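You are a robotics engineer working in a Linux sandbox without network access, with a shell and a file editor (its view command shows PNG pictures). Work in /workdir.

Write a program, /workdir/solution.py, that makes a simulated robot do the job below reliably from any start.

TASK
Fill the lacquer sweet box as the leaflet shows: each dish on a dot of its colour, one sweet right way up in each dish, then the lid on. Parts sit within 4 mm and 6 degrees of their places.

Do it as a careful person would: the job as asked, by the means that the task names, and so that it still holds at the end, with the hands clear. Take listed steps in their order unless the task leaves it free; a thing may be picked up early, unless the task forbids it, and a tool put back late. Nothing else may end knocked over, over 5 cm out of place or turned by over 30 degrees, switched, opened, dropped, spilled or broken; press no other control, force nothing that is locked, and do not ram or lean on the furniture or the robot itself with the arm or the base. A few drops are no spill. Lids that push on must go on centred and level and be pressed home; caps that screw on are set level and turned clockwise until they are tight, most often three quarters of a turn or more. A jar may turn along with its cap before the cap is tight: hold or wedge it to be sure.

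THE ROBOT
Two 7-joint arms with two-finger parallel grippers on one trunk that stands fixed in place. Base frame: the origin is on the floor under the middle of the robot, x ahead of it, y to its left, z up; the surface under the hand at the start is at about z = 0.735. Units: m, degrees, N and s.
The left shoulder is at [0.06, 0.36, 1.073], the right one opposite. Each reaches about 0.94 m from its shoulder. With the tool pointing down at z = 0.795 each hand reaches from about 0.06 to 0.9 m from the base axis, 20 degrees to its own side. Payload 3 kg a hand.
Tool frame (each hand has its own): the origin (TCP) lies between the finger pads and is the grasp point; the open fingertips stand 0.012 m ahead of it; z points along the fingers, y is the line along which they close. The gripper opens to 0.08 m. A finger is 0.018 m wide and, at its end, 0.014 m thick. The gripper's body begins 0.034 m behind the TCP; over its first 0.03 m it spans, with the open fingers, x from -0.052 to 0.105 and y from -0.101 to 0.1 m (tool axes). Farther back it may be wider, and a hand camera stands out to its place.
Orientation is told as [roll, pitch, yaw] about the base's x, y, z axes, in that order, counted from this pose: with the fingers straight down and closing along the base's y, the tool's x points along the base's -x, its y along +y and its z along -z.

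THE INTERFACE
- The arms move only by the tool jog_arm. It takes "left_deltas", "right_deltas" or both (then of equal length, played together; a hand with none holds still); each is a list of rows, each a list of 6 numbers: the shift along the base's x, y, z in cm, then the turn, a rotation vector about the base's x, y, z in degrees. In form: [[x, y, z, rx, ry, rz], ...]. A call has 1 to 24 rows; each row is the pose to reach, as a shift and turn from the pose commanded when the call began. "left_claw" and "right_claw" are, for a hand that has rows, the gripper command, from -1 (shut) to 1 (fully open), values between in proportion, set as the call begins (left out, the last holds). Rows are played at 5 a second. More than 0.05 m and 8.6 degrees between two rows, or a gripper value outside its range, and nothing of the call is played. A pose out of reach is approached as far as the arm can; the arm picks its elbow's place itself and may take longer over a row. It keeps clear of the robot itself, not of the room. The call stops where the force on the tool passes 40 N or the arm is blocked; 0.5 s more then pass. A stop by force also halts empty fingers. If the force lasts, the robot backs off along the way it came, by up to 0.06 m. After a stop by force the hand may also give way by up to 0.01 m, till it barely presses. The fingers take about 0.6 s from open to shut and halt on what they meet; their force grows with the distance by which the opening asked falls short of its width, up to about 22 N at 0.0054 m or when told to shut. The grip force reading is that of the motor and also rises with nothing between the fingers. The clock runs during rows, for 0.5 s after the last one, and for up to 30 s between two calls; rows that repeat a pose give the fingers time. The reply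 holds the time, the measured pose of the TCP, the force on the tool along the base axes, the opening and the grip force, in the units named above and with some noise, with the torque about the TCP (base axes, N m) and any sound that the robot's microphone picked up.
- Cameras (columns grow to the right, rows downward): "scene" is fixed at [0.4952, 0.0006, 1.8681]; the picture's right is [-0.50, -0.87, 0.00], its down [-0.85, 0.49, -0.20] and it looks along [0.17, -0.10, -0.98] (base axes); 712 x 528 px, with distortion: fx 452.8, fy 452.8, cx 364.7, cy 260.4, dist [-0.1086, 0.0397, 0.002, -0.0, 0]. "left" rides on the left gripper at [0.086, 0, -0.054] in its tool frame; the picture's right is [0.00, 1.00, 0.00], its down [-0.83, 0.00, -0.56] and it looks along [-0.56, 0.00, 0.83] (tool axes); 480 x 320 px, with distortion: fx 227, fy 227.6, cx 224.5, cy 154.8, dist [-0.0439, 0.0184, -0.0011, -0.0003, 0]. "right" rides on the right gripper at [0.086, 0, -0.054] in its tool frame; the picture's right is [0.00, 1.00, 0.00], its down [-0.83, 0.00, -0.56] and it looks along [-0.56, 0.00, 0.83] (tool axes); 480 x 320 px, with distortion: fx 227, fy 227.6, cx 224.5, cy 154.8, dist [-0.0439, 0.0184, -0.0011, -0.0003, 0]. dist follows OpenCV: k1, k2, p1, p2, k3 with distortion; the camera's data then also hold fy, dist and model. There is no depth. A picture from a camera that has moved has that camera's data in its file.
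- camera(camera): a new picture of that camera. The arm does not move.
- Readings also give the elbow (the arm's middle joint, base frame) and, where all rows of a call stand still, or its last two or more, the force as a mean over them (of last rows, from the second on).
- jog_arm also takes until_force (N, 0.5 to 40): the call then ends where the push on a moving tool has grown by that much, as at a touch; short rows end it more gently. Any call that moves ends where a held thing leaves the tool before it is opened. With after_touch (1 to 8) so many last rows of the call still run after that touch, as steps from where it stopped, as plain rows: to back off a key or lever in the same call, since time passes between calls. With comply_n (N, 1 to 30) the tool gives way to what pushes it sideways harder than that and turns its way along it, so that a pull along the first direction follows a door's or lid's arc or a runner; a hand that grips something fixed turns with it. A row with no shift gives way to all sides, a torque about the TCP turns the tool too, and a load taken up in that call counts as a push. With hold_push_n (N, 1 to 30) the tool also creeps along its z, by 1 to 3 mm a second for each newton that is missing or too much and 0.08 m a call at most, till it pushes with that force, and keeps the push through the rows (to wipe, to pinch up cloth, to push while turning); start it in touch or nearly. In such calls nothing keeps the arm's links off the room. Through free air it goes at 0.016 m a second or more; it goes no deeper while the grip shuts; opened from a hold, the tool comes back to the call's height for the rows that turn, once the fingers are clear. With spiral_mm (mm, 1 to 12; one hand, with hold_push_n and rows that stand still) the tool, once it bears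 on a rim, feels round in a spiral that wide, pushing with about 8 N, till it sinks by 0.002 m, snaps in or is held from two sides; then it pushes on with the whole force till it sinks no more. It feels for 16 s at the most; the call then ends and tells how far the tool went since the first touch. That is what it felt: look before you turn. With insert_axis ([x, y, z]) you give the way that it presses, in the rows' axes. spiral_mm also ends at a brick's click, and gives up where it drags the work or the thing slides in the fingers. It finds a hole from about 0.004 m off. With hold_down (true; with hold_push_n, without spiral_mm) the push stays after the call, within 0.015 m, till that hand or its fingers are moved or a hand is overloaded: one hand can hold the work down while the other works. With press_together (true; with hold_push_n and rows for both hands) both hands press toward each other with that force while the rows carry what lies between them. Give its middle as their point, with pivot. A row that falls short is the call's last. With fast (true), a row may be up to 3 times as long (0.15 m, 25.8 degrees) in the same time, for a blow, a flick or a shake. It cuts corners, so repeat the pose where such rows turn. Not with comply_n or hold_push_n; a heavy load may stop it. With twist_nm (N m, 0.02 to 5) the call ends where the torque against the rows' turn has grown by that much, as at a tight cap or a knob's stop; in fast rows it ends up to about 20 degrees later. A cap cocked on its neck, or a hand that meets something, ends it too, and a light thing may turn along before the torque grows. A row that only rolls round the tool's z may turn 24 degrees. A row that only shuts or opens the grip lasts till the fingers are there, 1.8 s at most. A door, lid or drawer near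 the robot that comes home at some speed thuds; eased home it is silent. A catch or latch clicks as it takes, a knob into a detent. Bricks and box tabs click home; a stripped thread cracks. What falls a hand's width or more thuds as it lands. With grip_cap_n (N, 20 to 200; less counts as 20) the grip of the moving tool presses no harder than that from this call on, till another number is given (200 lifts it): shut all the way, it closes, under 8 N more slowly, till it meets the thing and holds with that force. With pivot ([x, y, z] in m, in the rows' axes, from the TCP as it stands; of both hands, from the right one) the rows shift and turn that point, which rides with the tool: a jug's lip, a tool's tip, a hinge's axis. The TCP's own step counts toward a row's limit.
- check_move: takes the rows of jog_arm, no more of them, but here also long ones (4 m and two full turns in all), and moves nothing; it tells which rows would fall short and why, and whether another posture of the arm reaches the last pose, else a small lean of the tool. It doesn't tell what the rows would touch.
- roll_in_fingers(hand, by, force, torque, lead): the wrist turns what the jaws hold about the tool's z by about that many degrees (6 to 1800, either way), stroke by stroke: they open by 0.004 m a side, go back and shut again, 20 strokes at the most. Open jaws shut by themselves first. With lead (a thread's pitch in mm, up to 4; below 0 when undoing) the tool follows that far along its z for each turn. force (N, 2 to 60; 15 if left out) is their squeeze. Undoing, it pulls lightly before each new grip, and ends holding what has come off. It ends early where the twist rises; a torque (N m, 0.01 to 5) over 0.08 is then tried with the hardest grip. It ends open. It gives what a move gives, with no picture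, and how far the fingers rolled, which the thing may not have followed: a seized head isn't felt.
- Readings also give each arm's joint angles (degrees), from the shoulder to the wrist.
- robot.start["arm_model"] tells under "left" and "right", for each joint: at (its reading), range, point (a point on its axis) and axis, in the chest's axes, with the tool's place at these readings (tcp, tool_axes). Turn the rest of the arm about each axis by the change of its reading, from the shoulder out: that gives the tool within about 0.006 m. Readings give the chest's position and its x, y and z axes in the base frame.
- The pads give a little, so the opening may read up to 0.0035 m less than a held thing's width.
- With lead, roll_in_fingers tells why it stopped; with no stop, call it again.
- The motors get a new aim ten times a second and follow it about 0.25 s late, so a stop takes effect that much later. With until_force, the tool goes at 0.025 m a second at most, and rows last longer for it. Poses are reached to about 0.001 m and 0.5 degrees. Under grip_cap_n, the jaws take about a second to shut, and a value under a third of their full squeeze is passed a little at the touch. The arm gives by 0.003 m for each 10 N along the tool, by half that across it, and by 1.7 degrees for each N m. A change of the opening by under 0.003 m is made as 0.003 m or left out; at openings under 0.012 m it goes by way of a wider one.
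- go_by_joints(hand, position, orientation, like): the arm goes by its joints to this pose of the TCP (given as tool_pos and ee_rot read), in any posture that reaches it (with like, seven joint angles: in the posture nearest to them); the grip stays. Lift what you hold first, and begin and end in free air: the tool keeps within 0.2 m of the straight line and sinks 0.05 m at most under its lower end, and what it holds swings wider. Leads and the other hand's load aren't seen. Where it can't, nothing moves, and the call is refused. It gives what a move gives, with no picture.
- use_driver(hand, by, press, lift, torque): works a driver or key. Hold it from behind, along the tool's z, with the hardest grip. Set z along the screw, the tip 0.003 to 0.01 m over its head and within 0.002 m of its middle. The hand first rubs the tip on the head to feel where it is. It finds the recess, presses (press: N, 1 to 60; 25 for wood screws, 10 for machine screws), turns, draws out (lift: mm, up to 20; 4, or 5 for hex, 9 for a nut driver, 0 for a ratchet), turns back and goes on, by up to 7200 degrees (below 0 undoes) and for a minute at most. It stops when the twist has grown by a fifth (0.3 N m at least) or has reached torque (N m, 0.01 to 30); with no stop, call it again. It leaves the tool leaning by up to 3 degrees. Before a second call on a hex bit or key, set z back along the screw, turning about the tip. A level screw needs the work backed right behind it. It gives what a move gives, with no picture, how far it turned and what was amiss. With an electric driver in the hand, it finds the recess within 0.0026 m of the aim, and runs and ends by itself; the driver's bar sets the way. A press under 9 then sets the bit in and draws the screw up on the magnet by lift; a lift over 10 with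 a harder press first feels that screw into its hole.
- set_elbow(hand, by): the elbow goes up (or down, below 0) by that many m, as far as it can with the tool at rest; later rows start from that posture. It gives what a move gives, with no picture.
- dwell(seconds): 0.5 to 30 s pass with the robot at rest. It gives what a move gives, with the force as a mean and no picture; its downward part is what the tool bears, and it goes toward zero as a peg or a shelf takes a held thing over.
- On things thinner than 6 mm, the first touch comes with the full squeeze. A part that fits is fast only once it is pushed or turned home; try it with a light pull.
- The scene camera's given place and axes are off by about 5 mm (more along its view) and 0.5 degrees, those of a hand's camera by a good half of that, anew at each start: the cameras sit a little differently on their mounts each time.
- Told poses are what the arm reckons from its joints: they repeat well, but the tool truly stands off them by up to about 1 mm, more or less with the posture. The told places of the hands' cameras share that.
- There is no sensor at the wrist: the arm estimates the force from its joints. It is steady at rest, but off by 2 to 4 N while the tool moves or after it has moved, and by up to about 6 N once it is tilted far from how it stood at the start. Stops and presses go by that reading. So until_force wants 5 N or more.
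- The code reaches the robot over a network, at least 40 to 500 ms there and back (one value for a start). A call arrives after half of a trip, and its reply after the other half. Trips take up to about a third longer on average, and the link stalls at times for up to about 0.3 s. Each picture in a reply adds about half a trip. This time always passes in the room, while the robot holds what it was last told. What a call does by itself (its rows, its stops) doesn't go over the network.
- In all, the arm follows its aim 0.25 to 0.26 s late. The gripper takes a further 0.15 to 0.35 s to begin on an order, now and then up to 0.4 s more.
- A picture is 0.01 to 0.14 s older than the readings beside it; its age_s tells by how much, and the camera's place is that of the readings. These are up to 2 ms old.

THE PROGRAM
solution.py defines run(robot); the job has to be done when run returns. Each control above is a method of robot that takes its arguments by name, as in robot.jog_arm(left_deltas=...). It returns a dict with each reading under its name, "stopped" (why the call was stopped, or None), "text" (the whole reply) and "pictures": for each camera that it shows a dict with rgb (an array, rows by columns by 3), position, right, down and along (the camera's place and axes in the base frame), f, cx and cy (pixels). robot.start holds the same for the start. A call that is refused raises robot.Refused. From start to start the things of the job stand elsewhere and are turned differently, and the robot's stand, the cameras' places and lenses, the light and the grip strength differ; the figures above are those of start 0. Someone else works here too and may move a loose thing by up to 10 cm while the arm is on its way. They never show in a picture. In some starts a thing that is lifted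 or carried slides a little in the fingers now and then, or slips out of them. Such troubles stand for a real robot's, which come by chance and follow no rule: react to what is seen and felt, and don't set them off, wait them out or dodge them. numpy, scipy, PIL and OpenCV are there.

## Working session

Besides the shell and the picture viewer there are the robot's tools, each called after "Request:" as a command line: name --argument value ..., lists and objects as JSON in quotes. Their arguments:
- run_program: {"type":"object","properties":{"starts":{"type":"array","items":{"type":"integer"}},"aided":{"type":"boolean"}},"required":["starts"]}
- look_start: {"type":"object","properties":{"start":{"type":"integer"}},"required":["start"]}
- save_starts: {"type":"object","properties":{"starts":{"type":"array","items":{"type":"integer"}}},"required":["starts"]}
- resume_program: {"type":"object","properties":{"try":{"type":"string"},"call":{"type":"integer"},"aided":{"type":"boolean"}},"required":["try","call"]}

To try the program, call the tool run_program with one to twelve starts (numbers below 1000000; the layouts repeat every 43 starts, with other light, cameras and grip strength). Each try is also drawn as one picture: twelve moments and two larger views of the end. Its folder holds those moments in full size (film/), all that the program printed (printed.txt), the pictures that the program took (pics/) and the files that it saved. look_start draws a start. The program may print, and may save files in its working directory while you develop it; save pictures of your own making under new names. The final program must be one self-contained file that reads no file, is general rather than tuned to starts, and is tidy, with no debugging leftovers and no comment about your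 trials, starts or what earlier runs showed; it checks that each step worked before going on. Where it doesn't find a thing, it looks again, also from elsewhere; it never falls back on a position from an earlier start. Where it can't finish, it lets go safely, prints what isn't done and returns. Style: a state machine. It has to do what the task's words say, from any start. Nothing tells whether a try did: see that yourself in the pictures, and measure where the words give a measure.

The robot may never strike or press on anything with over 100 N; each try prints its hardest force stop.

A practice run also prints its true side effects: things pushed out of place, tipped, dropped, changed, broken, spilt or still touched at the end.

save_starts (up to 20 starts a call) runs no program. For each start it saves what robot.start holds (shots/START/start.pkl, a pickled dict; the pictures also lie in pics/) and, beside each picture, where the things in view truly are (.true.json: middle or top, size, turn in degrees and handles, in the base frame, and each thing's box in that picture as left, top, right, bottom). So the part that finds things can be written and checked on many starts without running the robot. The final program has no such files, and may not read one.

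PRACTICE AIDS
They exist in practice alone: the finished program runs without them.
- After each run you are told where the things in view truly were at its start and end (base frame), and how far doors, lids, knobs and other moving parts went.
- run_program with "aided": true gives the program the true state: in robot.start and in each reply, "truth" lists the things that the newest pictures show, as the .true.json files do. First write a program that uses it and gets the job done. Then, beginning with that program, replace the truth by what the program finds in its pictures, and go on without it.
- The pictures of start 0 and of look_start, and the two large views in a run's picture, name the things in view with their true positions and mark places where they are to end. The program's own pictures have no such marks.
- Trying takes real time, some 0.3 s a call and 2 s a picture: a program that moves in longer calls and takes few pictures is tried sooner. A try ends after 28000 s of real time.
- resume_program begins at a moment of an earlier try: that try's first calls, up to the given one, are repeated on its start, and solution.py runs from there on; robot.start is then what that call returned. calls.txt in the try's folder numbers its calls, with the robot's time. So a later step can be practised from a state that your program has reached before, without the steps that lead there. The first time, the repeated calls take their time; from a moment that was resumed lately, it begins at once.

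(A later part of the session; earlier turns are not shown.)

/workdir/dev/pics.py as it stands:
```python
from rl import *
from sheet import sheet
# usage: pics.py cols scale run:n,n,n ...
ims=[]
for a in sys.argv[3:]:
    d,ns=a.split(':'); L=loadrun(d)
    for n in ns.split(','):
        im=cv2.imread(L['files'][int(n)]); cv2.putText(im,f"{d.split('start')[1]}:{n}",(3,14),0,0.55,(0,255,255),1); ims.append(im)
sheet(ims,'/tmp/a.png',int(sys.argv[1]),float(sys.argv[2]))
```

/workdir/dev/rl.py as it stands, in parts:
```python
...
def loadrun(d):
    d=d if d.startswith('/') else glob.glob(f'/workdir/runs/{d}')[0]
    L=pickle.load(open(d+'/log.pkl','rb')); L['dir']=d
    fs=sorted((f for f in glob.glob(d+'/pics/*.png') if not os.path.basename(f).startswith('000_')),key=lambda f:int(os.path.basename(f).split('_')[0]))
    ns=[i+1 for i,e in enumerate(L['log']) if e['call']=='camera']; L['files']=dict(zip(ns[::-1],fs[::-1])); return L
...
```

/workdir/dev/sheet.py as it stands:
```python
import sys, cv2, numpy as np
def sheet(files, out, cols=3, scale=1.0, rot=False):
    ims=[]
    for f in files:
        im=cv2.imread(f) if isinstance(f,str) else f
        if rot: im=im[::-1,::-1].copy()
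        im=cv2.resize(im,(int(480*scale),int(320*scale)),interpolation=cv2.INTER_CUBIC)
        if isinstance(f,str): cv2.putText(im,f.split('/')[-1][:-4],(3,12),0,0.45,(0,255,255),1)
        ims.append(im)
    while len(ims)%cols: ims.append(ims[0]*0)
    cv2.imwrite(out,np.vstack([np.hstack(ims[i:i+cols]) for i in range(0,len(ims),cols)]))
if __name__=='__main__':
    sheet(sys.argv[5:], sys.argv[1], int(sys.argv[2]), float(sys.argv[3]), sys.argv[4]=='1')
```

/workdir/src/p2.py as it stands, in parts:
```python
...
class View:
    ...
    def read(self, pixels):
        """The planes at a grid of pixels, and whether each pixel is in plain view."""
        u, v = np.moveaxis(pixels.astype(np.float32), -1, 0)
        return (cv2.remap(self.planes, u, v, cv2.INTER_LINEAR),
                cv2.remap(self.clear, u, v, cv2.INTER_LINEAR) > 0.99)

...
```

```bash
cd /workdir/dev; sed -n 392,446p ../runs/036_start34/out.txt | grep -v track_box | cut -c1-330; python pics.py 3 1.0 036_start34:243,250,252,259,265,278 2>&1 | tail -1; python - <<'E'
from rl import *
L=loadrun('036_start34'); print(L['log'][253]['reply']['text'][:900]); print(L['log'][253]['kw'])
E
```

```text
241 t=439.0 r [0.553, -0.2211, 0.8372] [0.2, 0.1, 14.7] F[1.8, 0.9, -1.0] o=0.0407 g=6.6
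== drop_sweet (call 241)
242 t=442.3 r [0.7326, -0.2903, 0.8331] [-0.1, -0.1, 104.9] F[0.8, -0.5, 2.1] o=0.0407 g=6.8
243 camera right
   check_hand mooncake [0.7326, -0.2903, 0.8325] yaw 89.9 tilt 0.1 m 0.00 sh 0.00 | true [0.733, -0.292, 0.82] yaw -52.0 tilt 0 err [-0.4, 1.7, 0.5]
244 t=443.6 r [0.7351, -0.2943, 0.8275] [-0.1, -0.1, 104.8] F[1.2, -1.1, 0.5] o=0.0407 g=6.4
245 t=445.5 r [0.7348, -0.2946, 0.8046] [-0.3, 0.0, 105.4] F[-0.3, -0.3, 4.8] o=0.0407 g=6.4
246 t=447.3 r [0.7339, -0.2922, 0.795] [0.0, -0.4, 104.9] F[1.3, 0.9, 3.9] o=0.0409 g=6.1 STOP stopped in row 5 (right hand): the force on the tool changed by as much as was asked; the 
247 t=449.1 r [0.7339, -0.2922, 0.795] [0.0, -0.4, 104.8] F[1.9, 0.1, 3.6] o=0.0499 g=0.1
248 t=450.6 r [0.7342, -0.2928, 0.8379] [0.0, -0.4, 104.8] F[0.2, -1.2, 0.6] o=0.0499 g=0.1
== inspect (call 248)
249 t=454.6 r [0.698, -0.2308, 0.9304] [-0.1, 14.9, 0.2] F[1.5, 0.8, -0.1] o=0.0799 g=0.1
250 camera right
== centre_sweet (call 250)
251 t=456.2 r [0.6987, -0.2317, 0.9295] [-0.1, 14.9, -0.3] F[1.2, 0.7, -1.1] o=0.0799 g=0.2
252 camera right
   offset [-0.5, -3.0] mooncake [0.7318, -0.2934, 0.78] yaw 0.0 tilt 0.0 m 0.00 sh 0.00 | true [0.734, -0.296, 0.779] yaw -45.0 tilt 40 err [-2.2, 2.6, -11.0]
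253 t=460.6 r [0.7316, -0.2928, 0.8382] [0.2, 0.3, 105.5] F[-1.9, 0.5, 1.8] o=0.0 g=26.6
254 t=461.7 r [0.7309, -0.2922, 0.8125] [-0.1, 0.0, 105.0] F[0.5, -0.1, 4.9] o=0.0099 g=0.1 STOP stopped in row 2 (right hand): the force on the tool passed its limit at 40 N (the reading
255 t=462.9 r [0.7309, -0.293, 0.8377] [-0.1, 0.0, 104.9] F[1.9, -0.8, -1.0] o=0.0 g=0.1
256 t=467.0 r [0.6986, -0.2311, 0.9304] [0.1, 15.0, 0.1] F[2.3, 0.6, 0.1] o=0.0796 g=0.2
257 camera right
   offset [8.0, -4.0] mooncake [0.7403, -0.2943, 0.78] yaw 0.0 tilt 0.0 m 0.00 sh 0.00 | true [0.736, -0.293, 0.779] yaw -48.0 tilt 36 err [4.3, -1.3, -11.0]
258 t=471.4 r [0.7404, -0.295, 0.8379] [-0.3, -0.1, 104.9] F[-0.6, -0.5, 0.6] o=0.0 g=28.7
259 t=472.5 r [0.7403, -0.2931, 0.8031] [0.1, 0.2, 104.9] F[1.0, -0.8, 2.0] o=0.0 g=28.7
260 t=474.7 r [0.7411, -0.2946, 0.7931] [0.1, -0.3, 105.0] F[0.8, 1.4, 2.6] o=0.0 g=28.6
261 t=477.4 r [0.7329, -0.2914, 0.7932] [0.1, -0.2, 104.9] F[3.8, -1.6, 4.2] o=0.0 g=28.9
262 t=478.9 r [0.7327, -0.2913, 0.8352] [0.3, -0.3, 104.9] F[-0.3, -1.6, 0.4] o=0.0 g=28.6
263 t=482.9 r [0.6988, -0.231, 0.9305] [-0.1, 15.0, 0.3] F[1.7, 0.0, 1.5] o=0.0796 g=0.1
264 camera right
   offset [-5.0, 5.0] mooncake [0.7274, -0.2854, 0.78] yaw 0.0 tilt 0.0 m 0.00 sh 0.00 | true [0.728, -0.286, 0.769] yaw -49.0 tilt 0 err [-0.6, 0.6, -1.0]
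265 t=487.1 r [0.7264, -0.2853, 0.8381] [0.1, 0.1, 105.1] F[1.1, -0.6, 1.8] o=0.0 g=29.4
266 t=488.2 r [0.728, -0.2858, 0.8017] [0.1, 0.2, 105.1] F[1.9, -1.1, 1.5] o=0.0 g=28.8
267 t=490.3 r [0.7278, -0.2857, 0.7932] [-0.1, -0.1, 104.7] F[1.4, -1.2, 2.3] o=0.0 g=28.9 STOP stopped in row 7 (right hand): the force on the tool changed by as much as was asked; the 
268 t=492.7 r [0.7329, -0.291, 0.7932] [-0.1, -0.1, 104.7] F[0.4, 0.0, 1.6] o=0.0 g=28.5
269 t=494.2 r [0.7331, -0.2907, 0.8379] [-0.1, -0.1, 104.7] F[0.1, -0.2, 1.3] o=0.0 g=28.8
270 t=498.1 r [0.6983, -0.2315, 0.9303] [-0.3, 15.0, -0.2] F[-0.4, -1.1, -0.9] o=0.0796 g=0.1
271 camera right
   offset [-3.5, 3.5] mooncake [0.7291, -0.2871, 0.78] yaw 0.0 tilt 0.0 m 0.00 sh 0.00 | true [0.73, -0.288, 0.769] yaw -49.0 tilt 0 err [-0.9, 0.9, -1.0]
272 t=502.4 r [0.729, -0.2868, 0.8379] [0.0, -0.1, 105.0] F[0.6, -1.4, 1.2] o=0.0 g=28.7
273 t=503.5 r [0.729, -0.2876, 0.8007] [0.1, -0.1, 105.0] F[1.4, 0.3, 1.2] o=0.0 g=28.8
274 t=505.5 r [0.7295, -0.2865, 0.7931] [0.0, -0.1, 104.9] F[0.3, -1.1, 2.8] o=0.0 g=28.9 STOP stopped in row 7 (right hand): the force on the tool changed by as much as was asked; the 
275 t=507.4 r [0.7333, -0.2901, 0.7933] [0.0, -0.1, 104.9] F[2.1, -0.3, 1.8] o=0.0 g=28.9
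276 t=508.9 r [0.7336, -0.2904, 0.8373] [0.0, -0.1, 104.9] F[1.8, -1.1, 0.6] o=0.0 g=28.7
277 t=512.9 r [0.6985, -0.2317, 0.9307] [0.2, 15.1, -0.1] F[0.0, 1.1, 0.5] o=0.0801 g=0.1
278 camera right
   offset [-2.0, 3.0] mooncake [0.7307, -0.2874, 0.78] yaw 0.0 tilt 0.0 m 0.00 sh 0.00 | true [0.731, -0.288, 0.769] yaw -49.0 tilt 0 err [-0.3, 0.6, -1.0]
a mooncake lies 4 mm off the middle of its dish
KeyError: 259
clock: 461.7
left_tool_pos: [0.3994, 0.4895, 0.983]
left_ee_rot: [-0.4, -0.2, 0.2]
left_ft_force: [-0.5, -0.9, 1.1]
left_ft_torque: [0.15, 0.05, -0.02]
left_opening: 0.0121
left_finger_force: 0.1
left_joint angles: [6.0, -28.4, -28.6, 158.2, -17.1, 48.4, -7.9]
left_elbow: [-0.022, 0.4081, 1.385]
right_tool_pos: [0.7309, -0.2922, 0.8125]
right_ee_rot: [-0.1, 0.0, 105.0]
right_ft_force: [0.5, -0.1, 4.9]
right_ft_torque: [0.15, 0.01, -0.07]
right_opening: 0.0099
right_finger_force: 0.1
right_joint angles: [-7.1, 42.7, 14.4, 97.0, -14.6, 41.9, -90.5]
right_elbow: [0.334, -0.374, 1.251]
right joints allow a turn about the tool's z of: [240.0, -140.0]
chest position: [0.0002, -0.0001, 1.073]
chest axes: [[1.0, 0.0, -0.0002], [0.0, 1.0, 0.0], [0.0002, 0.0, 1.0]]
stops so far: 1, the hardest at 40 N
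stopped in row 2 (right hand): the force on the tool passed its limit at 40 N (the readings are f
{'right_deltas': [[0.020293092082934727, -0.05982358495130735, -3.4199999999999897, 0.3420431090222678, -0.11404810084201077, -0.4994747512127089], [0.020293092082934727, -0.05982358495130735, -3.4199999999999897, 0.3420431090222678, -0.11404810084201077, -0.4994747512127089]], 'right_claw': -1.0}
```

```bash
cd /workdir/dev; python - <<'E'
import glob,re,os,numpy as np,collections
D=collections.defaultdict(list)
for d in sorted(glob.glob('/workdir/runs/02[68]_*')+glob.glob('/workdir/runs/036_*')):
    txt=open(d+'/out.txt').read()
    for m in re.finditer(r'== drop_sweet \(call (\d+)\)\n(?:\d+ t=.*\n)+\d+ camera right\n   check_hand (\w+) .*tilt (\d+) err \[(\S+), (\S+), (\S+)\]',txt):
        D[m[2]].append((*map(float,m.groups()[3:]),int(m[3]),os.path.basename(d),m[1]))
for k,v in D.items():
    a=np.array([x[:4] for x in v]); print(k,len(v),a.mean(0).round(1),a.std(0).round(1))
    print('  xy',sorted(v,key=lambda x:-np.hypot(*x[:2]))[:4]); print('  z',sorted(v,key=lambda x:-abs(x[2]))[:4]); print('  tilt',sorted(v,key=lambda x:-x[3])[:3])
E
python pics.py 2 1.6 036_start34:250,257,264,243
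```

```text
mooncake 101 [ 0.2  0.2 -0.   0.2] [0.5 0.6 0.4 0.4]
  xy [(0.1, 2.0, -0.1, 1, '026_start15', '189'), (-0.4, 1.7, 0.5, 0, '036_start34', '241'), (1.6, 0.5, -0.1, 0, '036_start34', '215'), (1.6, 0.2, -0.3, 0, '026_start13', '286')]
  z [(0.5, -0.5, 1.0, 0, '026_start12', '288'), (0.9, -0.8, 1.0, 0, '026_start14', '283'), (1.3, 0.6, -0.9, 0, '026_start10', '357'), (0.6, 0.2, -0.8, 0, '036_start37', '227')]
  tilt [(0.5, 0.2, -0.6, 1, '026_start10', '263'), (0.4, 0.6, -0.1, 1, '026_start13', '253'), (0.1, 2.0, -0.1, 1, '026_start15', '189')]
pastry 99 [ 0.1 -0.  -0.1  0.5] [0.5 0.6 0.5 0.5]
  xy [(1.5, 0.8, -0.5, 0, '028_start24', '521'), (0.3, -1.6, -0.4, 0, '026_start14', '319'), (-0.2, -1.5, -0.7, 1, '036_start66', '262'), (-0.7, -1.3, -0.3, 1, '028_start29', '247')]
  z [(-0.3, 0.3, -1.6, 1, '026_start19', '295'), (-0.4, 0.1, -1.2, 1, '028_start27', '384'), (-0.3, 0.4, -1.0, 0, '028_start24', '333'), (1.2, 0.4, 0.9, 1, '026_start14', '354')]
  tilt [(0.7, -0.7, -0.7, 2, '028_start29', '281'), (0.4, -0.2, -0.3, 2, '036_start37', '420'), (0.7, -1.1, -0.0, 1, '026_start14', '301')]
persimmon 33 [-0.  -0.  -0.3  0.5] [0.4 0.6 0.8 0.7]
  xy [(-0.3, -1.4, -0.2, 1, '028_start29', '386'), (1.1, -0.8, 0.2, 0, '026_start12', '498'), (-0.0, -1.3, -0.2, 0, '028_start32', '405'), (-1.0, -0.8, -0.6, 1, '028_start27', '416')]
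  z [(0.4, 0.0, 3.5, 0, '036_start39', '407'), (-0.0, 0.4, -1.5, 0, '036_start3', '458'), (-0.0, -0.2, -1.1, 0, '036_start27', '454'), (0.4, 0.8, -0.9, 0, '028_start21', '383')]
  tilt [(-0.0, -0.3, -0.6, 3, '028_start23', '426'), (-0.4, 1.0, 0.4, 2, '028_start22', '377'), (-0.4, -1.0, -0.6, 1, '026_start10', '552')]
```

View /tmp/a.png

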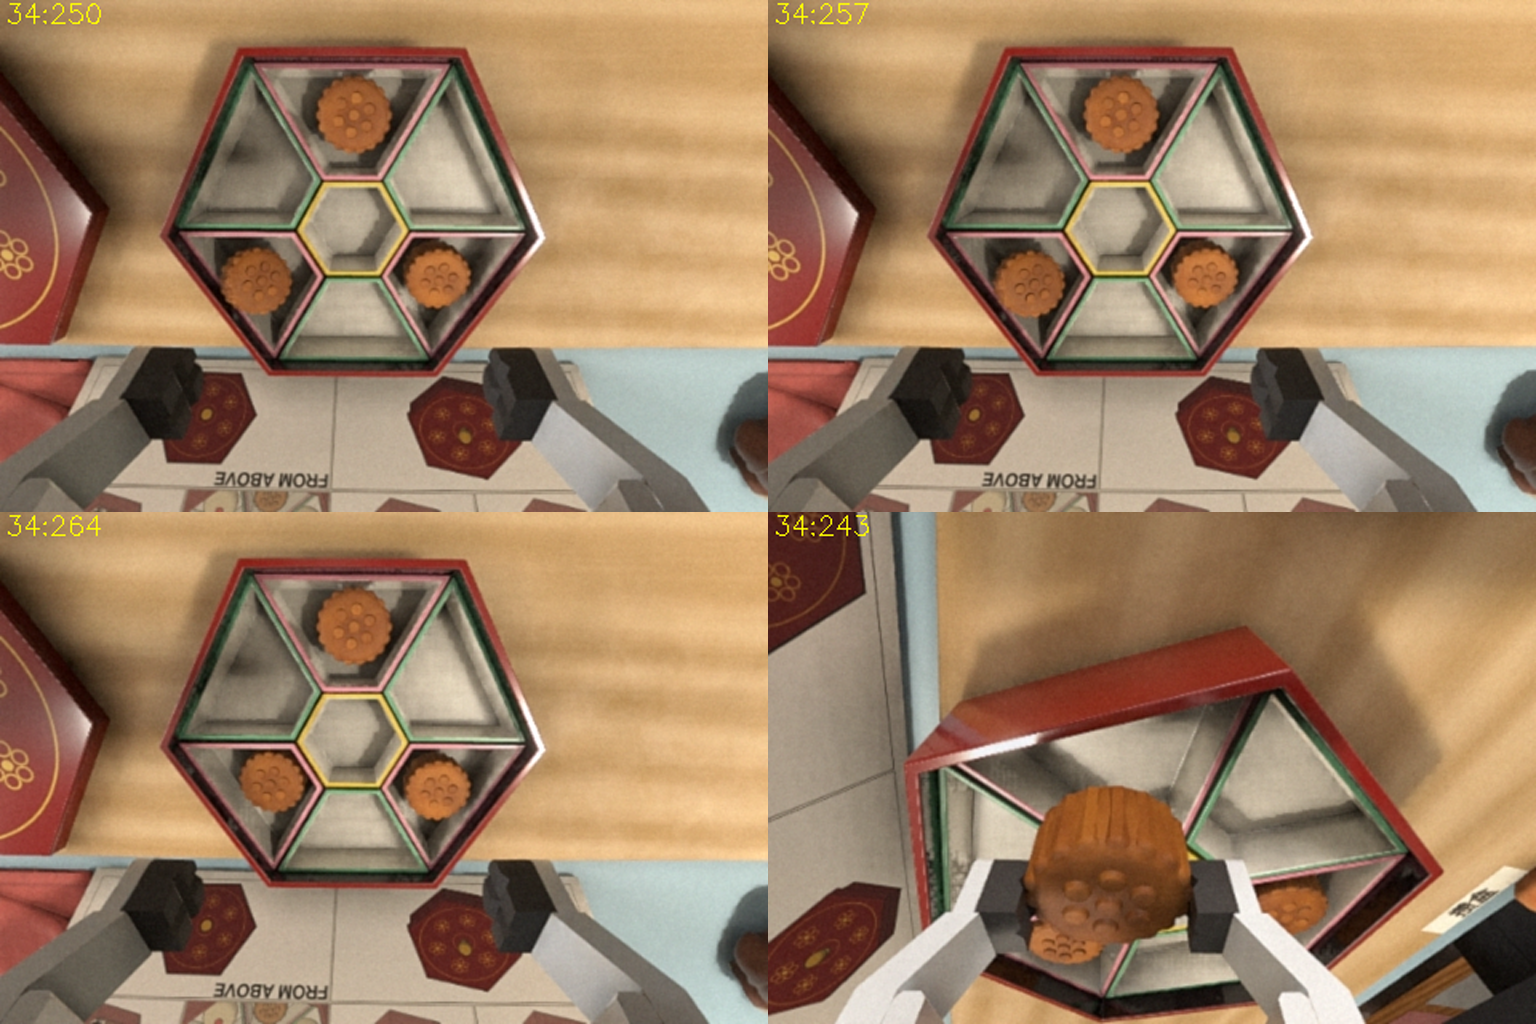

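```bash
cd /workdir/dev; python - <<'E'
import glob,re,os,numpy as np
n=0
for d in sorted(glob.glob('/workdir/runs/02[1268]_*')+glob.glob('/workdir/runs/036_*')+glob.glob('/workdir/runs/016_*')):
    if not os.path.exists(d+'/out.txt'): continue
    n+=1; lines=open(d+'/out.txt').read().split('\n'); kind=state=None; since=0
    for i,l in enumerate(lines):
        m=re.match(r'   plan (\w+) (\w+) (\w+) ',l)
        if m: kind=m[3]; grip=m[2]
        if l.startswith('== '): state=l.split()[1]; k=0
        if ' t=' in l: k+=1
        if l.startswith('setback') and re.search('not in the fingers|left the fingers|show together|not show in|not in place|go down',l) and not (kind=='pastry' and state=='grasp'):
            prev=[q for q in lines[max(0,i-9):i] if ' t=' in q][-4:]
            print(os.path.basename(d),state,kind,grip,l[9:50],'|',' '.join(re.sub(r'^(\d+) t=\S+ \w \[(\S+), (\S+), (\S+)\].* o=(\S+) g=(\S+)( STOP)?.*',r'\1:z\4,o\5,g\6\7',q) for q in prev[-3:]))
print(n)
E
```

```text
016_start12 grasp pink spread the pink part is not in the fingers | 49:z0.8031,o0.0123,g0.1 50:z0.7774,o0.0123,g0.1 51:z0.7772,o0.0388,g0.1
016_start12 grasp pink spread the pink part is not in the fingers | 72:z0.8032,o0.0122,g0.0 73:z0.7779,o0.0122,g0.0 74:z0.7778,o0.0391,g0.0
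016_start12 seat_dish pink spread the dish does not go down | 140:z0.7939,o0.0344,g0.0 STOP 141:z0.7918,o0.0344,g0.0 142:z0.7918,o0.0344,g0.0 STOP
016_start12 grasp green spread the green part is not in the fingers | 325:z0.8026,o0.0122,g0.1 326:z0.7787,o0.0122,g0.1 327:z0.7785,o0.0391,g0.0
016_start12 seat_dish green spread the dish and the box don't show together | 351:z0.8377,o0.0344,g0.0 352:z0.8373,o0.0344,g0.0 353:z0.8366,o0.0344,g0.0
016_start12 grasp green spread the green part is not in the fingers | 379:z0.8023,o0.0118,g0.1 380:z0.7786,o0.0118,g0.1 381:z0.7782,o0.0393,g0.0
016_start12 grasp green spread the green part is not in the fingers | 402:z0.8031,o0.0118,g0.0 403:z0.778,o0.0118,g0.0 404:z0.7778,o0.0391,g0.0
016_start12 grasp green spread the green part is not in the fingers | 425:z0.8032,o0.0123,g0.1 426:z0.778,o0.0123,g0.1 427:z0.7778,o0.0391,g0.2
016_start12 seat_dish green spread the dish and the box don't show together | 451:z0.8383,o0.0344,g0.1 452:z0.8375,o0.0391,g0.2 453:z0.8363,o0.0391,g0.1
016_start17 drop_sweet pastry around the sweet and the box don't show together | 281:z0.7682,o0.037,g3.9 282:z0.8378,o0.037,g3.7 283:z0.8324,o0.037,g3.8
016_start17 drop_sweet pastry around the sweet and the box don't show together | 311:z0.7676,o0.037,g4.5 312:z0.8388,o0.037,g4.0 313:z0.8319,o0.037,g4.0
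016_start17 drop_sweet pastry around the sweet and the box don't show together | 341:z0.7678,o0.037,g4.4 342:z0.8378,o0.037,g4.4 343:z0.8327,o0.037,g4.1
016_start17 drop_sweet pastry around the sweet and the box don't show together | 371:z0.7682,o0.037,g3.4 372:z0.8378,o0.037,g3.8 373:z0.8321,o0.037,g4.1
016_start17 drop_sweet pastry around the sweet and the box don't show together | 401:z0.7678,o0.037,g4.1 402:z0.8382,o0.037,g4.2 403:z0.8321,o0.037,g4.0
016_start17 drop_sweet pastry around the sweet and the box don't show together | 431:z0.7684,o0.037,g4.3 432:z0.8383,o0.037,g3.9 433:z0.8323,o0.037,g4.3
016_start3 seat_dish pink spread the dish does not go down | 94:z0.792,o0.0364,g0.0 STOP 95:z0.791,o0.0364,g0.0 96:z0.791,o0.0364,g0.0 STOP
016_start3 seat_dish pink spread the dish does not go down | 166:z0.7919,o0.0364,g0.0 STOP 167:z0.791,o0.0364,g0.0 168:z0.7911,o0.0364,g0.2 STOP
016_start3 seat_dish pink spread the dish does not go down | 238:z0.7922,o0.0364,g0.0 STOP 239:z0.7912,o0.0364,g0.0 240:z0.7911,o0.0364,g0.0 STOP
016_start3 seat_dish pink spread the dish and the box don't show together | 276:z0.79,o0.0496,g0.3 STOP 277:z0.8378,o0.0496,g0.0 278:z0.8367,o0.0496,g0.1
016_start3 seat_dish pink spread the dish does not go down | 323:z0.8372,o0.0364,g0.1 325:z0.8322,o0.0364,g0.1 326:z0.8119,o0.0364,g0.0 STOP
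016_start3 seat_dish pink spread the dish does not go down | 375:z0.8374,o0.0368,g0.1 377:z0.8329,o0.0368,g0.2 378:z0.8127,o0.0368,g0.2 STOP
016_start3 seat_dish pink spread the dish does not go down | 427:z0.8377,o0.0368,g0.0 429:z0.8322,o0.0368,g0.0 430:z0.8127,o0.0368,g0.0 STOP
016_start3 seat_dish pink spread the dish does not go down | 479:z0.8374,o0.0364,g0.1 481:z0.8323,o0.0364,g0.1 482:z0.8119,o0.0364,g0.1 STOP
016_start3 seat_dish pink spread the dish does not go down | 531:z0.8383,o0.0368,g0.1 533:z0.8323,o0.0368,g0.0 534:z0.8126,o0.0368,g0.1 STOP
016_start3 seat_dish pink spread the dish does not go down | 583:z0.8373,o0.0364,g0.0 585:z0.8317,o0.0364,g0.0 586:z0.8125,o0.0364,g0.0 STOP
016_start3 seat_dish pink spread the dish does not go down | 635:z0.8379,o0.0364,g0.1 637:z0.8321,o0.0364,g0.1 638:z0.8124,o0.0364,g0.1 STOP
016_start3 seat_dish pink spread the dish does not go down | 687:z0.8365,o0.0364,g0.1 689:z0.8327,o0.0364,g0.2 690:z0.8118,o0.0364,g0.1 STOP
016_start3 seat_dish pink spread the dish does not go down | 739:z0.838,o0.0368,g0.1 741:z0.8331,o0.0368,g0.1 742:z0.8129,o0.0368,g0.1 STOP
016_start3 seat_dish pink spread the dish does not go down | 791:z0.8367,o0.0364,g0.0 793:z0.8316,o0.0364,g0.2 794:z0.8116,o0.0364,g0.0 STOP
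016_start3 seat_dish pink spread the dish and the box don't show together | 826:z0.8115,o0.038,g0.0 STOP 827:z0.8375,o0.038,g0.1 828:z0.8364,o0.038,g0.0
016_start4 seat_dish green spread the dish and the box don't show together | 208:z0.8374,o0.0352,g0.1 209:z0.8371,o0.0354,g0.0 210:z0.8371,o0.0354,g0.1
016_start4 seat_dish green spread the dish and the box don't show together | 245:z0.7968,o0.0352,g0.1 STOP 246:z0.8379,o0.0352,g0.1 247:z0.8363,o0.0352,g0.1
016_start4 seat_dish green spread the dish and the box don't show together | 281:z0.8019,o0.0352,g0.1 STOP 282:z0.8373,o0.0352,g0.0 283:z0.8363,o0.0352,g0.0
016_start4 seat_dish green spread the dish and the box don't show together | 322:z0.8116,o0.0352,g0.0 STOP 323:z0.8376,o0.0352,g0.2 324:z0.8363,o0.0352,g0.0
016_start4 seat_dish green spread the dish and the box don't show together | 353:z0.8374,o0.0354,g0.1 354:z0.8373,o0.0354,g0.0 355:z0.8366,o0.0354,g0.1
016_start4 drop_sweet pastry around the sweet and the box don't show together | 453:z0.7675,o0.037,g4.2 454:z0.8381,o0.0372,g3.6 455:z0.8324,o0.0372,g4.5
016_start4 drop_sweet pastry around the sweet and the box don't show together | 500:z0.7679,o0.037,g3.6 501:z0.8382,o0.037,g4.0 502:z0.8322,o0.0372,g3.8
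016_start5 seat_dish green spread the dish and the box don't show together | 206:z0.8373,o0.0344,g0.0 207:z0.8363,o0.0344,g0.1 208:z0.8372,o0.0344,g0.0
016_start5 drop_sweet pastry around the sweet and the box don't show together | 349:z0.7677,o0.0372,g3.7 350:z0.8382,o0.0372,g4.3 351:z0.8319,o0.0372,g3.9
016_start5 drop_sweet pastry around the sweet and the box don't show together | 379:z0.7681,o0.0372,g3.8 380:z0.8383,o0.0372,g3.8 381:z0.832,o0.0372,g3.8
016_start5 drop_sweet pastry around the sweet and the box don't show together | 409:z0.768,o0.0372,g3.6 410:z0.8372,o0.0372,g3.7 411:z0.8325,o0.0372,g4.1
016_start6 seat_dish pink spread the dish does not go down | 131:z0.7894,o0.0326,g0.0 STOP 132:z0.7885,o0.0326,g0.1 133:z0.7881,o0.0323,g0.0
016_start6 seat_dish green spread the dish does not go down | 264:z0.7994,o0.0354,g0.1 265:z0.7951,o0.035,g0.0 266:z0.7951,o0.035,g0.0 STOP
016_start6 seat_dish green spread the dish does not go down | 322:z0.7993,o0.0354,g0.1 323:z0.795,o0.0347,g0.0 324:z0.7948,o0.035,g0.1 STOP
016_start6 seat_dish green spread the dish does not go down | 391:z0.7946,o0.0354,g0.1 STOP 392:z0.7945,o0.0354,g0.0 393:z0.7947,o0.0354,g0.0 STOP
016_start6 seat_dish green spread the dish and the box don't show together | 470:z0.8379,o0.032,g0.0 471:z0.837,o0.032,g0.0 472:z0.8368,o0.032,g0.0
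016_start6 seat_dish green spread the dish and the box don't show together | 501:z0.8378,o0.032,g0.1 502:z0.8377,o0.032,g0.0 503:z0.8366,o0.032,g0.0
016_start6 seat_dish green spread the dish and the box don't show together | 532:z0.838,o0.032,g0.0 533:z0.8368,o0.032,g0.0 534:z0.8373,o0.032,g0.1
016_start7 grasp mooncake around the mooncake part is not in the fingers | 227:z0.7611,o0.0618,g0.1 228:z0.7611,o0.0408,g3.4 229:z0.8264,o0.0398,g0.1 STOP
016_start8 drop_sweet pastry around the sweet and the box don't show together | 254:z0.7676,o0.0372,g3.5 255:z0.8379,o0.0372,g4.0 256:z0.8324,o0.0372,g3.8
022_start3 seat_dish pink spread the dish does not go down | 292:z0.8153,o0.0344,g0.1 293:z0.8134,o0.0344,g0.0 294:z0.8128,o0.0344,g0.0 STOP
022_start3 seat_dish pink spread the dish does not go down | 643:z0.814,o0.0344,g0.0 644:z0.8138,o0.0344,g0.0 645:z0.8138,o0.0344,g0.0 STOP
022_start42 grasp mooncake around the mooncake part is not in the fingers | 209:z0.771,o0.0409,g7.6 210:z0.8375,o0.0389,g0.0 STOP 211:z0.8376,o0.0389,g0.0
026_start10 grasp mooncake around the mooncake part is not in the fingers | 327:z0.7712,o0.0616,g0.0 328:z0.7712,o0.0404,g8.3 329:z0.838,o0.0404,g8.6
026_start10 drop_sweet pastry around the sweet and the box don't show together | 478:z0.7678,o0.0402,g0.9 STOP 479:z0.8382,o0.0402,g1.5 481:z0.8338,o0.0402,g1.7
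026_start27 grasp green spread the green part is not in the fingers | 239:z0.8034,o0.0116,g0.1 240:z0.7778,o0.0116,g0.2 241:z0.7775,o0.0427,g0.1
026_start27 grasp green spread the green part is not in the fingers | 268:z0.8039,o0.0121,g0.2 269:z0.7777,o0.0121,g0.0 270:z0.7773,o0.0428,g0.0
026_start27 seat_dish green spread the dish and the box don't show together | 302:z0.8376,o0.0427,g0.1 303:z0.8374,o0.0428,g0.0 304:z0.8366,o0.0428,g0.1
026_start3 seat_dish green spread the dish and the box don't show together | 236:z0.8378,o0.0368,g0.1 237:z0.8365,o0.0432,g0.0 238:z0.8375,o0.0432,g0.1
028_start20 grasp mooncake around the mooncake part is not in the fingers | 269:z0.7586,o0.0406,g7.1 270:z0.8385,o0.0374,g0.2 STOP 271:z0.8382,o0.0374,g0.0
028_start23 seat_dish green spread the dish and the box don't show together | 172:z0.7879,o0.0328,g0.1 173:z0.7877,o0.0328,g0.1 174:z0.8303,o0.0328,g0.1
028_start23 grasp persimmon around the persimmon part is not in the fingers | 393:z0.7673,o0.0619,g0.1 394:z0.7672,o0.0333,g22.2 STOP 395:z0.8381,o0.0382,g0.0
028_start29 drop_sweet persimmon around the sweet and the box don't show together | 299:z0.8378,o0.0403,g9.2 300:z0.8347,o0.0378,g0.1 STOP 301:z0.8322,o0.0378,g0.2
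028_start29 grasp persimmon around the persimmon part is not in the fingers | 332:z0.767,o0.0403,g7.4 333:z0.8374,o0.0378,g0.0 STOP 334:z0.8375,o0.0378,g0.1
028_start3 grasp mooncake around the mooncake part is not in the fingers | 287:z0.7712,o0.0408,g9.0 288:z0.8384,o0.0388,g0.0 STOP 289:z0.8379,o0.0388,g0.0
028_start3 grasp mooncake around the mooncake part is not in the fingers | 318:z0.7714,o0.0408,g8.7 319:z0.8381,o0.0388,g0.0 STOP 320:z0.8381,o0.0388,g0.1
036_start22 set_down mooncake around the mooncake part left the fingers | 279:z0.8376,o0.039,g0.1 STOP 280:z0.8378,o0.039,g0.0 281:z0.7929,o0.039,g0.1
036_start41 grasp green pinch the green part is not in the fingers | 201:z0.7716,o0.003,g23.0 202:z0.8367,o0.0,g18.1 STOP 203:z0.8378,o0.0,g17.7
036_start41 grasp lid knob the lid part is not in the fingers | 527:z0.7774,o0.027,g22.9 528:z0.8358,o0.0,g18.1 STOP 529:z0.8375,o0.0,g18.1
65
```

```bash
cd /workdir; wc -l src/*.py; cat build.sh; cat src/p1.py
```

```text
  152 src/p1.py
  447 src/p2.py
  444 src/p3.py
  430 src/p4.py
 1473 total
#!/bin/bash
cd /workdir
if [ "$1" = final ]; then cat src/p[1-9].py > solution.py; else cat src/p[1-9].py dev/shim.py > solution.py; fi
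python -c "import ast;ast.parse(open('/workdir/solution.py').read())" && wc -l solution.py
"""Fill the lacquer sweet box: seven dishes, one sweet in each, then the lid.

Units are metres and degrees, in the base frame. The pose of a thing is that of
the middle of its top face; a fan dish's x axis points to its wide side.
"""
from copy import copy
from dataclasses import dataclass, field, replace
from itertools import product

import cv2
import numpy as np
from scipy.spatial.transform import Rotation

# ---------------------------------------------------------------- the things

TABLE_Z = 0.735
BOARD_Z = 0.747
BOX_FLOOR_Z = 0.753
DISH_FLOOR = 0.003
DOT_RADIUS, DOT_RING, DOT_DEPTH = 0.0122, 0.0679, 0.0393
FAN_RING = 0.0647                   # from the box's middle to a seated fan dish's
SEAT_DEPTH = 0.012                  # from the box's rim down to a seated dish's
BOARD_HALF = np.array([0.17, 0.45])

DISHES = ("yellow", "pink", "green")
SWEETS = ("mooncake", "pastry", "persimmon")
FILLING = {"pink": "mooncake", "green": "pastry", "yellow": "persimmon"}

HEIGHT = {"board": 0.012, "box": 0.046, "lid": 0.016, "yellow": 0.028, "pink": 0.028,
          "green": 0.028, "mooncake": 0.024, "pastry": 0.025, "persimmon": 0.021}
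RADIUS = {"mooncake": 0.0214, "pastry": 0.0219, "persimmon": 0.022}
# Radii of a sweet's upper and lower edge.
ROUNDING = {"mooncake": (0.005, 0.0037), "pastry": (0.0135, 0.0087), "persimmon": (0.01, 0.0087)}
TAPER = {"box": 0.0, "lid": -0.0023, "yellow": 0.0018, "pink": 0.0018, "green": 0.0018}
SYMMETRY = {"board": 180, "box": 120, "lid": 60, "yellow": 60, "pink": 360, "green": 360}
UP = np.array([0.0, 0.0, 1.0])


def heading(angle):
    """Level unit vectors at these angles from the x axis."""
    a = np.radians(angle)
    return np.stack([np.cos(a), np.sin(a), np.zeros_like(a)], -1)


def about(axis, angle):
    return Rotation.from_euler(axis, angle, degrees=True).as_matrix()


def turned(vector):
    return Rotation.from_rotvec(vector).as_matrix()


def wrap(angle, period=360.0, middle=0.0):
    return (angle - middle + period / 2) % period - period / 2 + middle


def unit(v):
    return v / (np.linalg.norm(v, axis=-1, keepdims=True) + 1e-12)


def apart(a, b):
    """Level distance between two points."""
    return float(np.hypot(a[0] - b[0], a[1] - b[1]))


def at_height(point, z):
    return np.array([point[0], point[1], z])


class Polygon:
    """A convex outline, given by the direction and the distance of each side."""

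    def __init__(self, angles, distances, wall=0.0):
        self.angles = np.array(angles, float)
        self.normals = heading(self.angles)
        self.distances = np.array(distances, float)
        self.wall = wall

    def corners(self, inset=0.0, z=0.0):
        """Corner k is where side k begins."""
        n, d = self.normals[:, :2], self.distances - inset
        return np.array([[*np.linalg.solve([n[k - 1], n[k]], [d[k - 1], d[k]]), z]
                         for k in range(len(d))])

    def outside(self, points):
        """How far the points lie beyond the outline; negative within it."""
        return (points @ self.normals.T - self.distances).max(-1)


SIX = np.arange(6) * 60.0
FAN = Polygon([0, 120, 180, 240], [0.03215, 0.03155, 0.03215, 0.03155], 0.00265)
SHAPE = {"pink": FAN, "green": FAN,
         "yellow": Polygon(SIX, [0.0304] * 6, 0.0026),
         "box": Polygon(SIX, [0.10255] * 6, 0.0047),
         "lid": Polygon(SIX, [0.1072] * 6),
         "board": Polygon([0, 90, 180, 270], np.tile(BOARD_HALF, 2))}


@dataclass(eq=False)
class Thing:
    kind: str
    top: np.ndarray
    axes: np.ndarray = field(default_factory=lambda: np.eye(3))
    match: float = 0.0      # share of the outline in view that a picture confirmed
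    shown: float = 0.0      # share of the outline that was in view
    evidence: float = 0.0   # number of outline points confirmed

    @property
    def yaw(self):
        return float(np.degrees(np.arctan2(self.axes[1, 0], self.axes[0, 0])))

    @property
    def tilt(self):
        return float(np.degrees(np.arccos(min(1.0, self.axes[2, 2]))))

    @property
    def middle(self):
        return self.top - self.axes[:, 2] * HEIGHT[self.kind] / 2

    @property
    def foot(self):
        return self.top - self.axes[:, 2] * HEIGHT[self.kind]

    def to_base(self, points):
        return self.top + np.asarray(points) @ self.axes.T

    def to_own(self, points):
        return (np.asarray(points) - self.top) @ self.axes

    def outside(self, points):
        """Level distance of the points from the thing; negative over it."""
        points = np.asarray(points)
        if self.kind in SWEETS:
            return np.linalg.norm((points - self.middle)[..., :2], axis=-1) - RADIUS[self.kind]
        return SHAPE[self.kind].outside((points - self.top) @ about("z", self.yaw))

    def hull(self):
        """Points whose convex hull holds the thing."""
        ring = (RADIUS[self.kind] * heading(np.arange(0, 360, 30)) if self.kind in SWEETS
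                else SHAPE[self.kind].corners())
        return self.to_base(np.vstack([ring, ring - UP * HEIGHT[self.kind]]))


def standing(kind, point, yaw=0.0, support=BOARD_Z):
    return Thing(kind, at_height(point, support + HEIGHT[kind]), about("z", yaw))


# Colour and place of the dot in each slot of the box, whose x axis points to a green one.
DOTS = [("yellow", np.zeros(3))] + [(("green", "pink")[k % 2], DOT_RING * heading(SIX[k])) for k in range(6)]
# The seated dishes, in the box's frame.
SEATS = [Thing(colour, at_height(place * FAN_RING / DOT_RING, -SEAT_DEPTH), about("z", SIX[slot - 1]))
         for slot, (colour, place) in enumerate(DOTS)]
```

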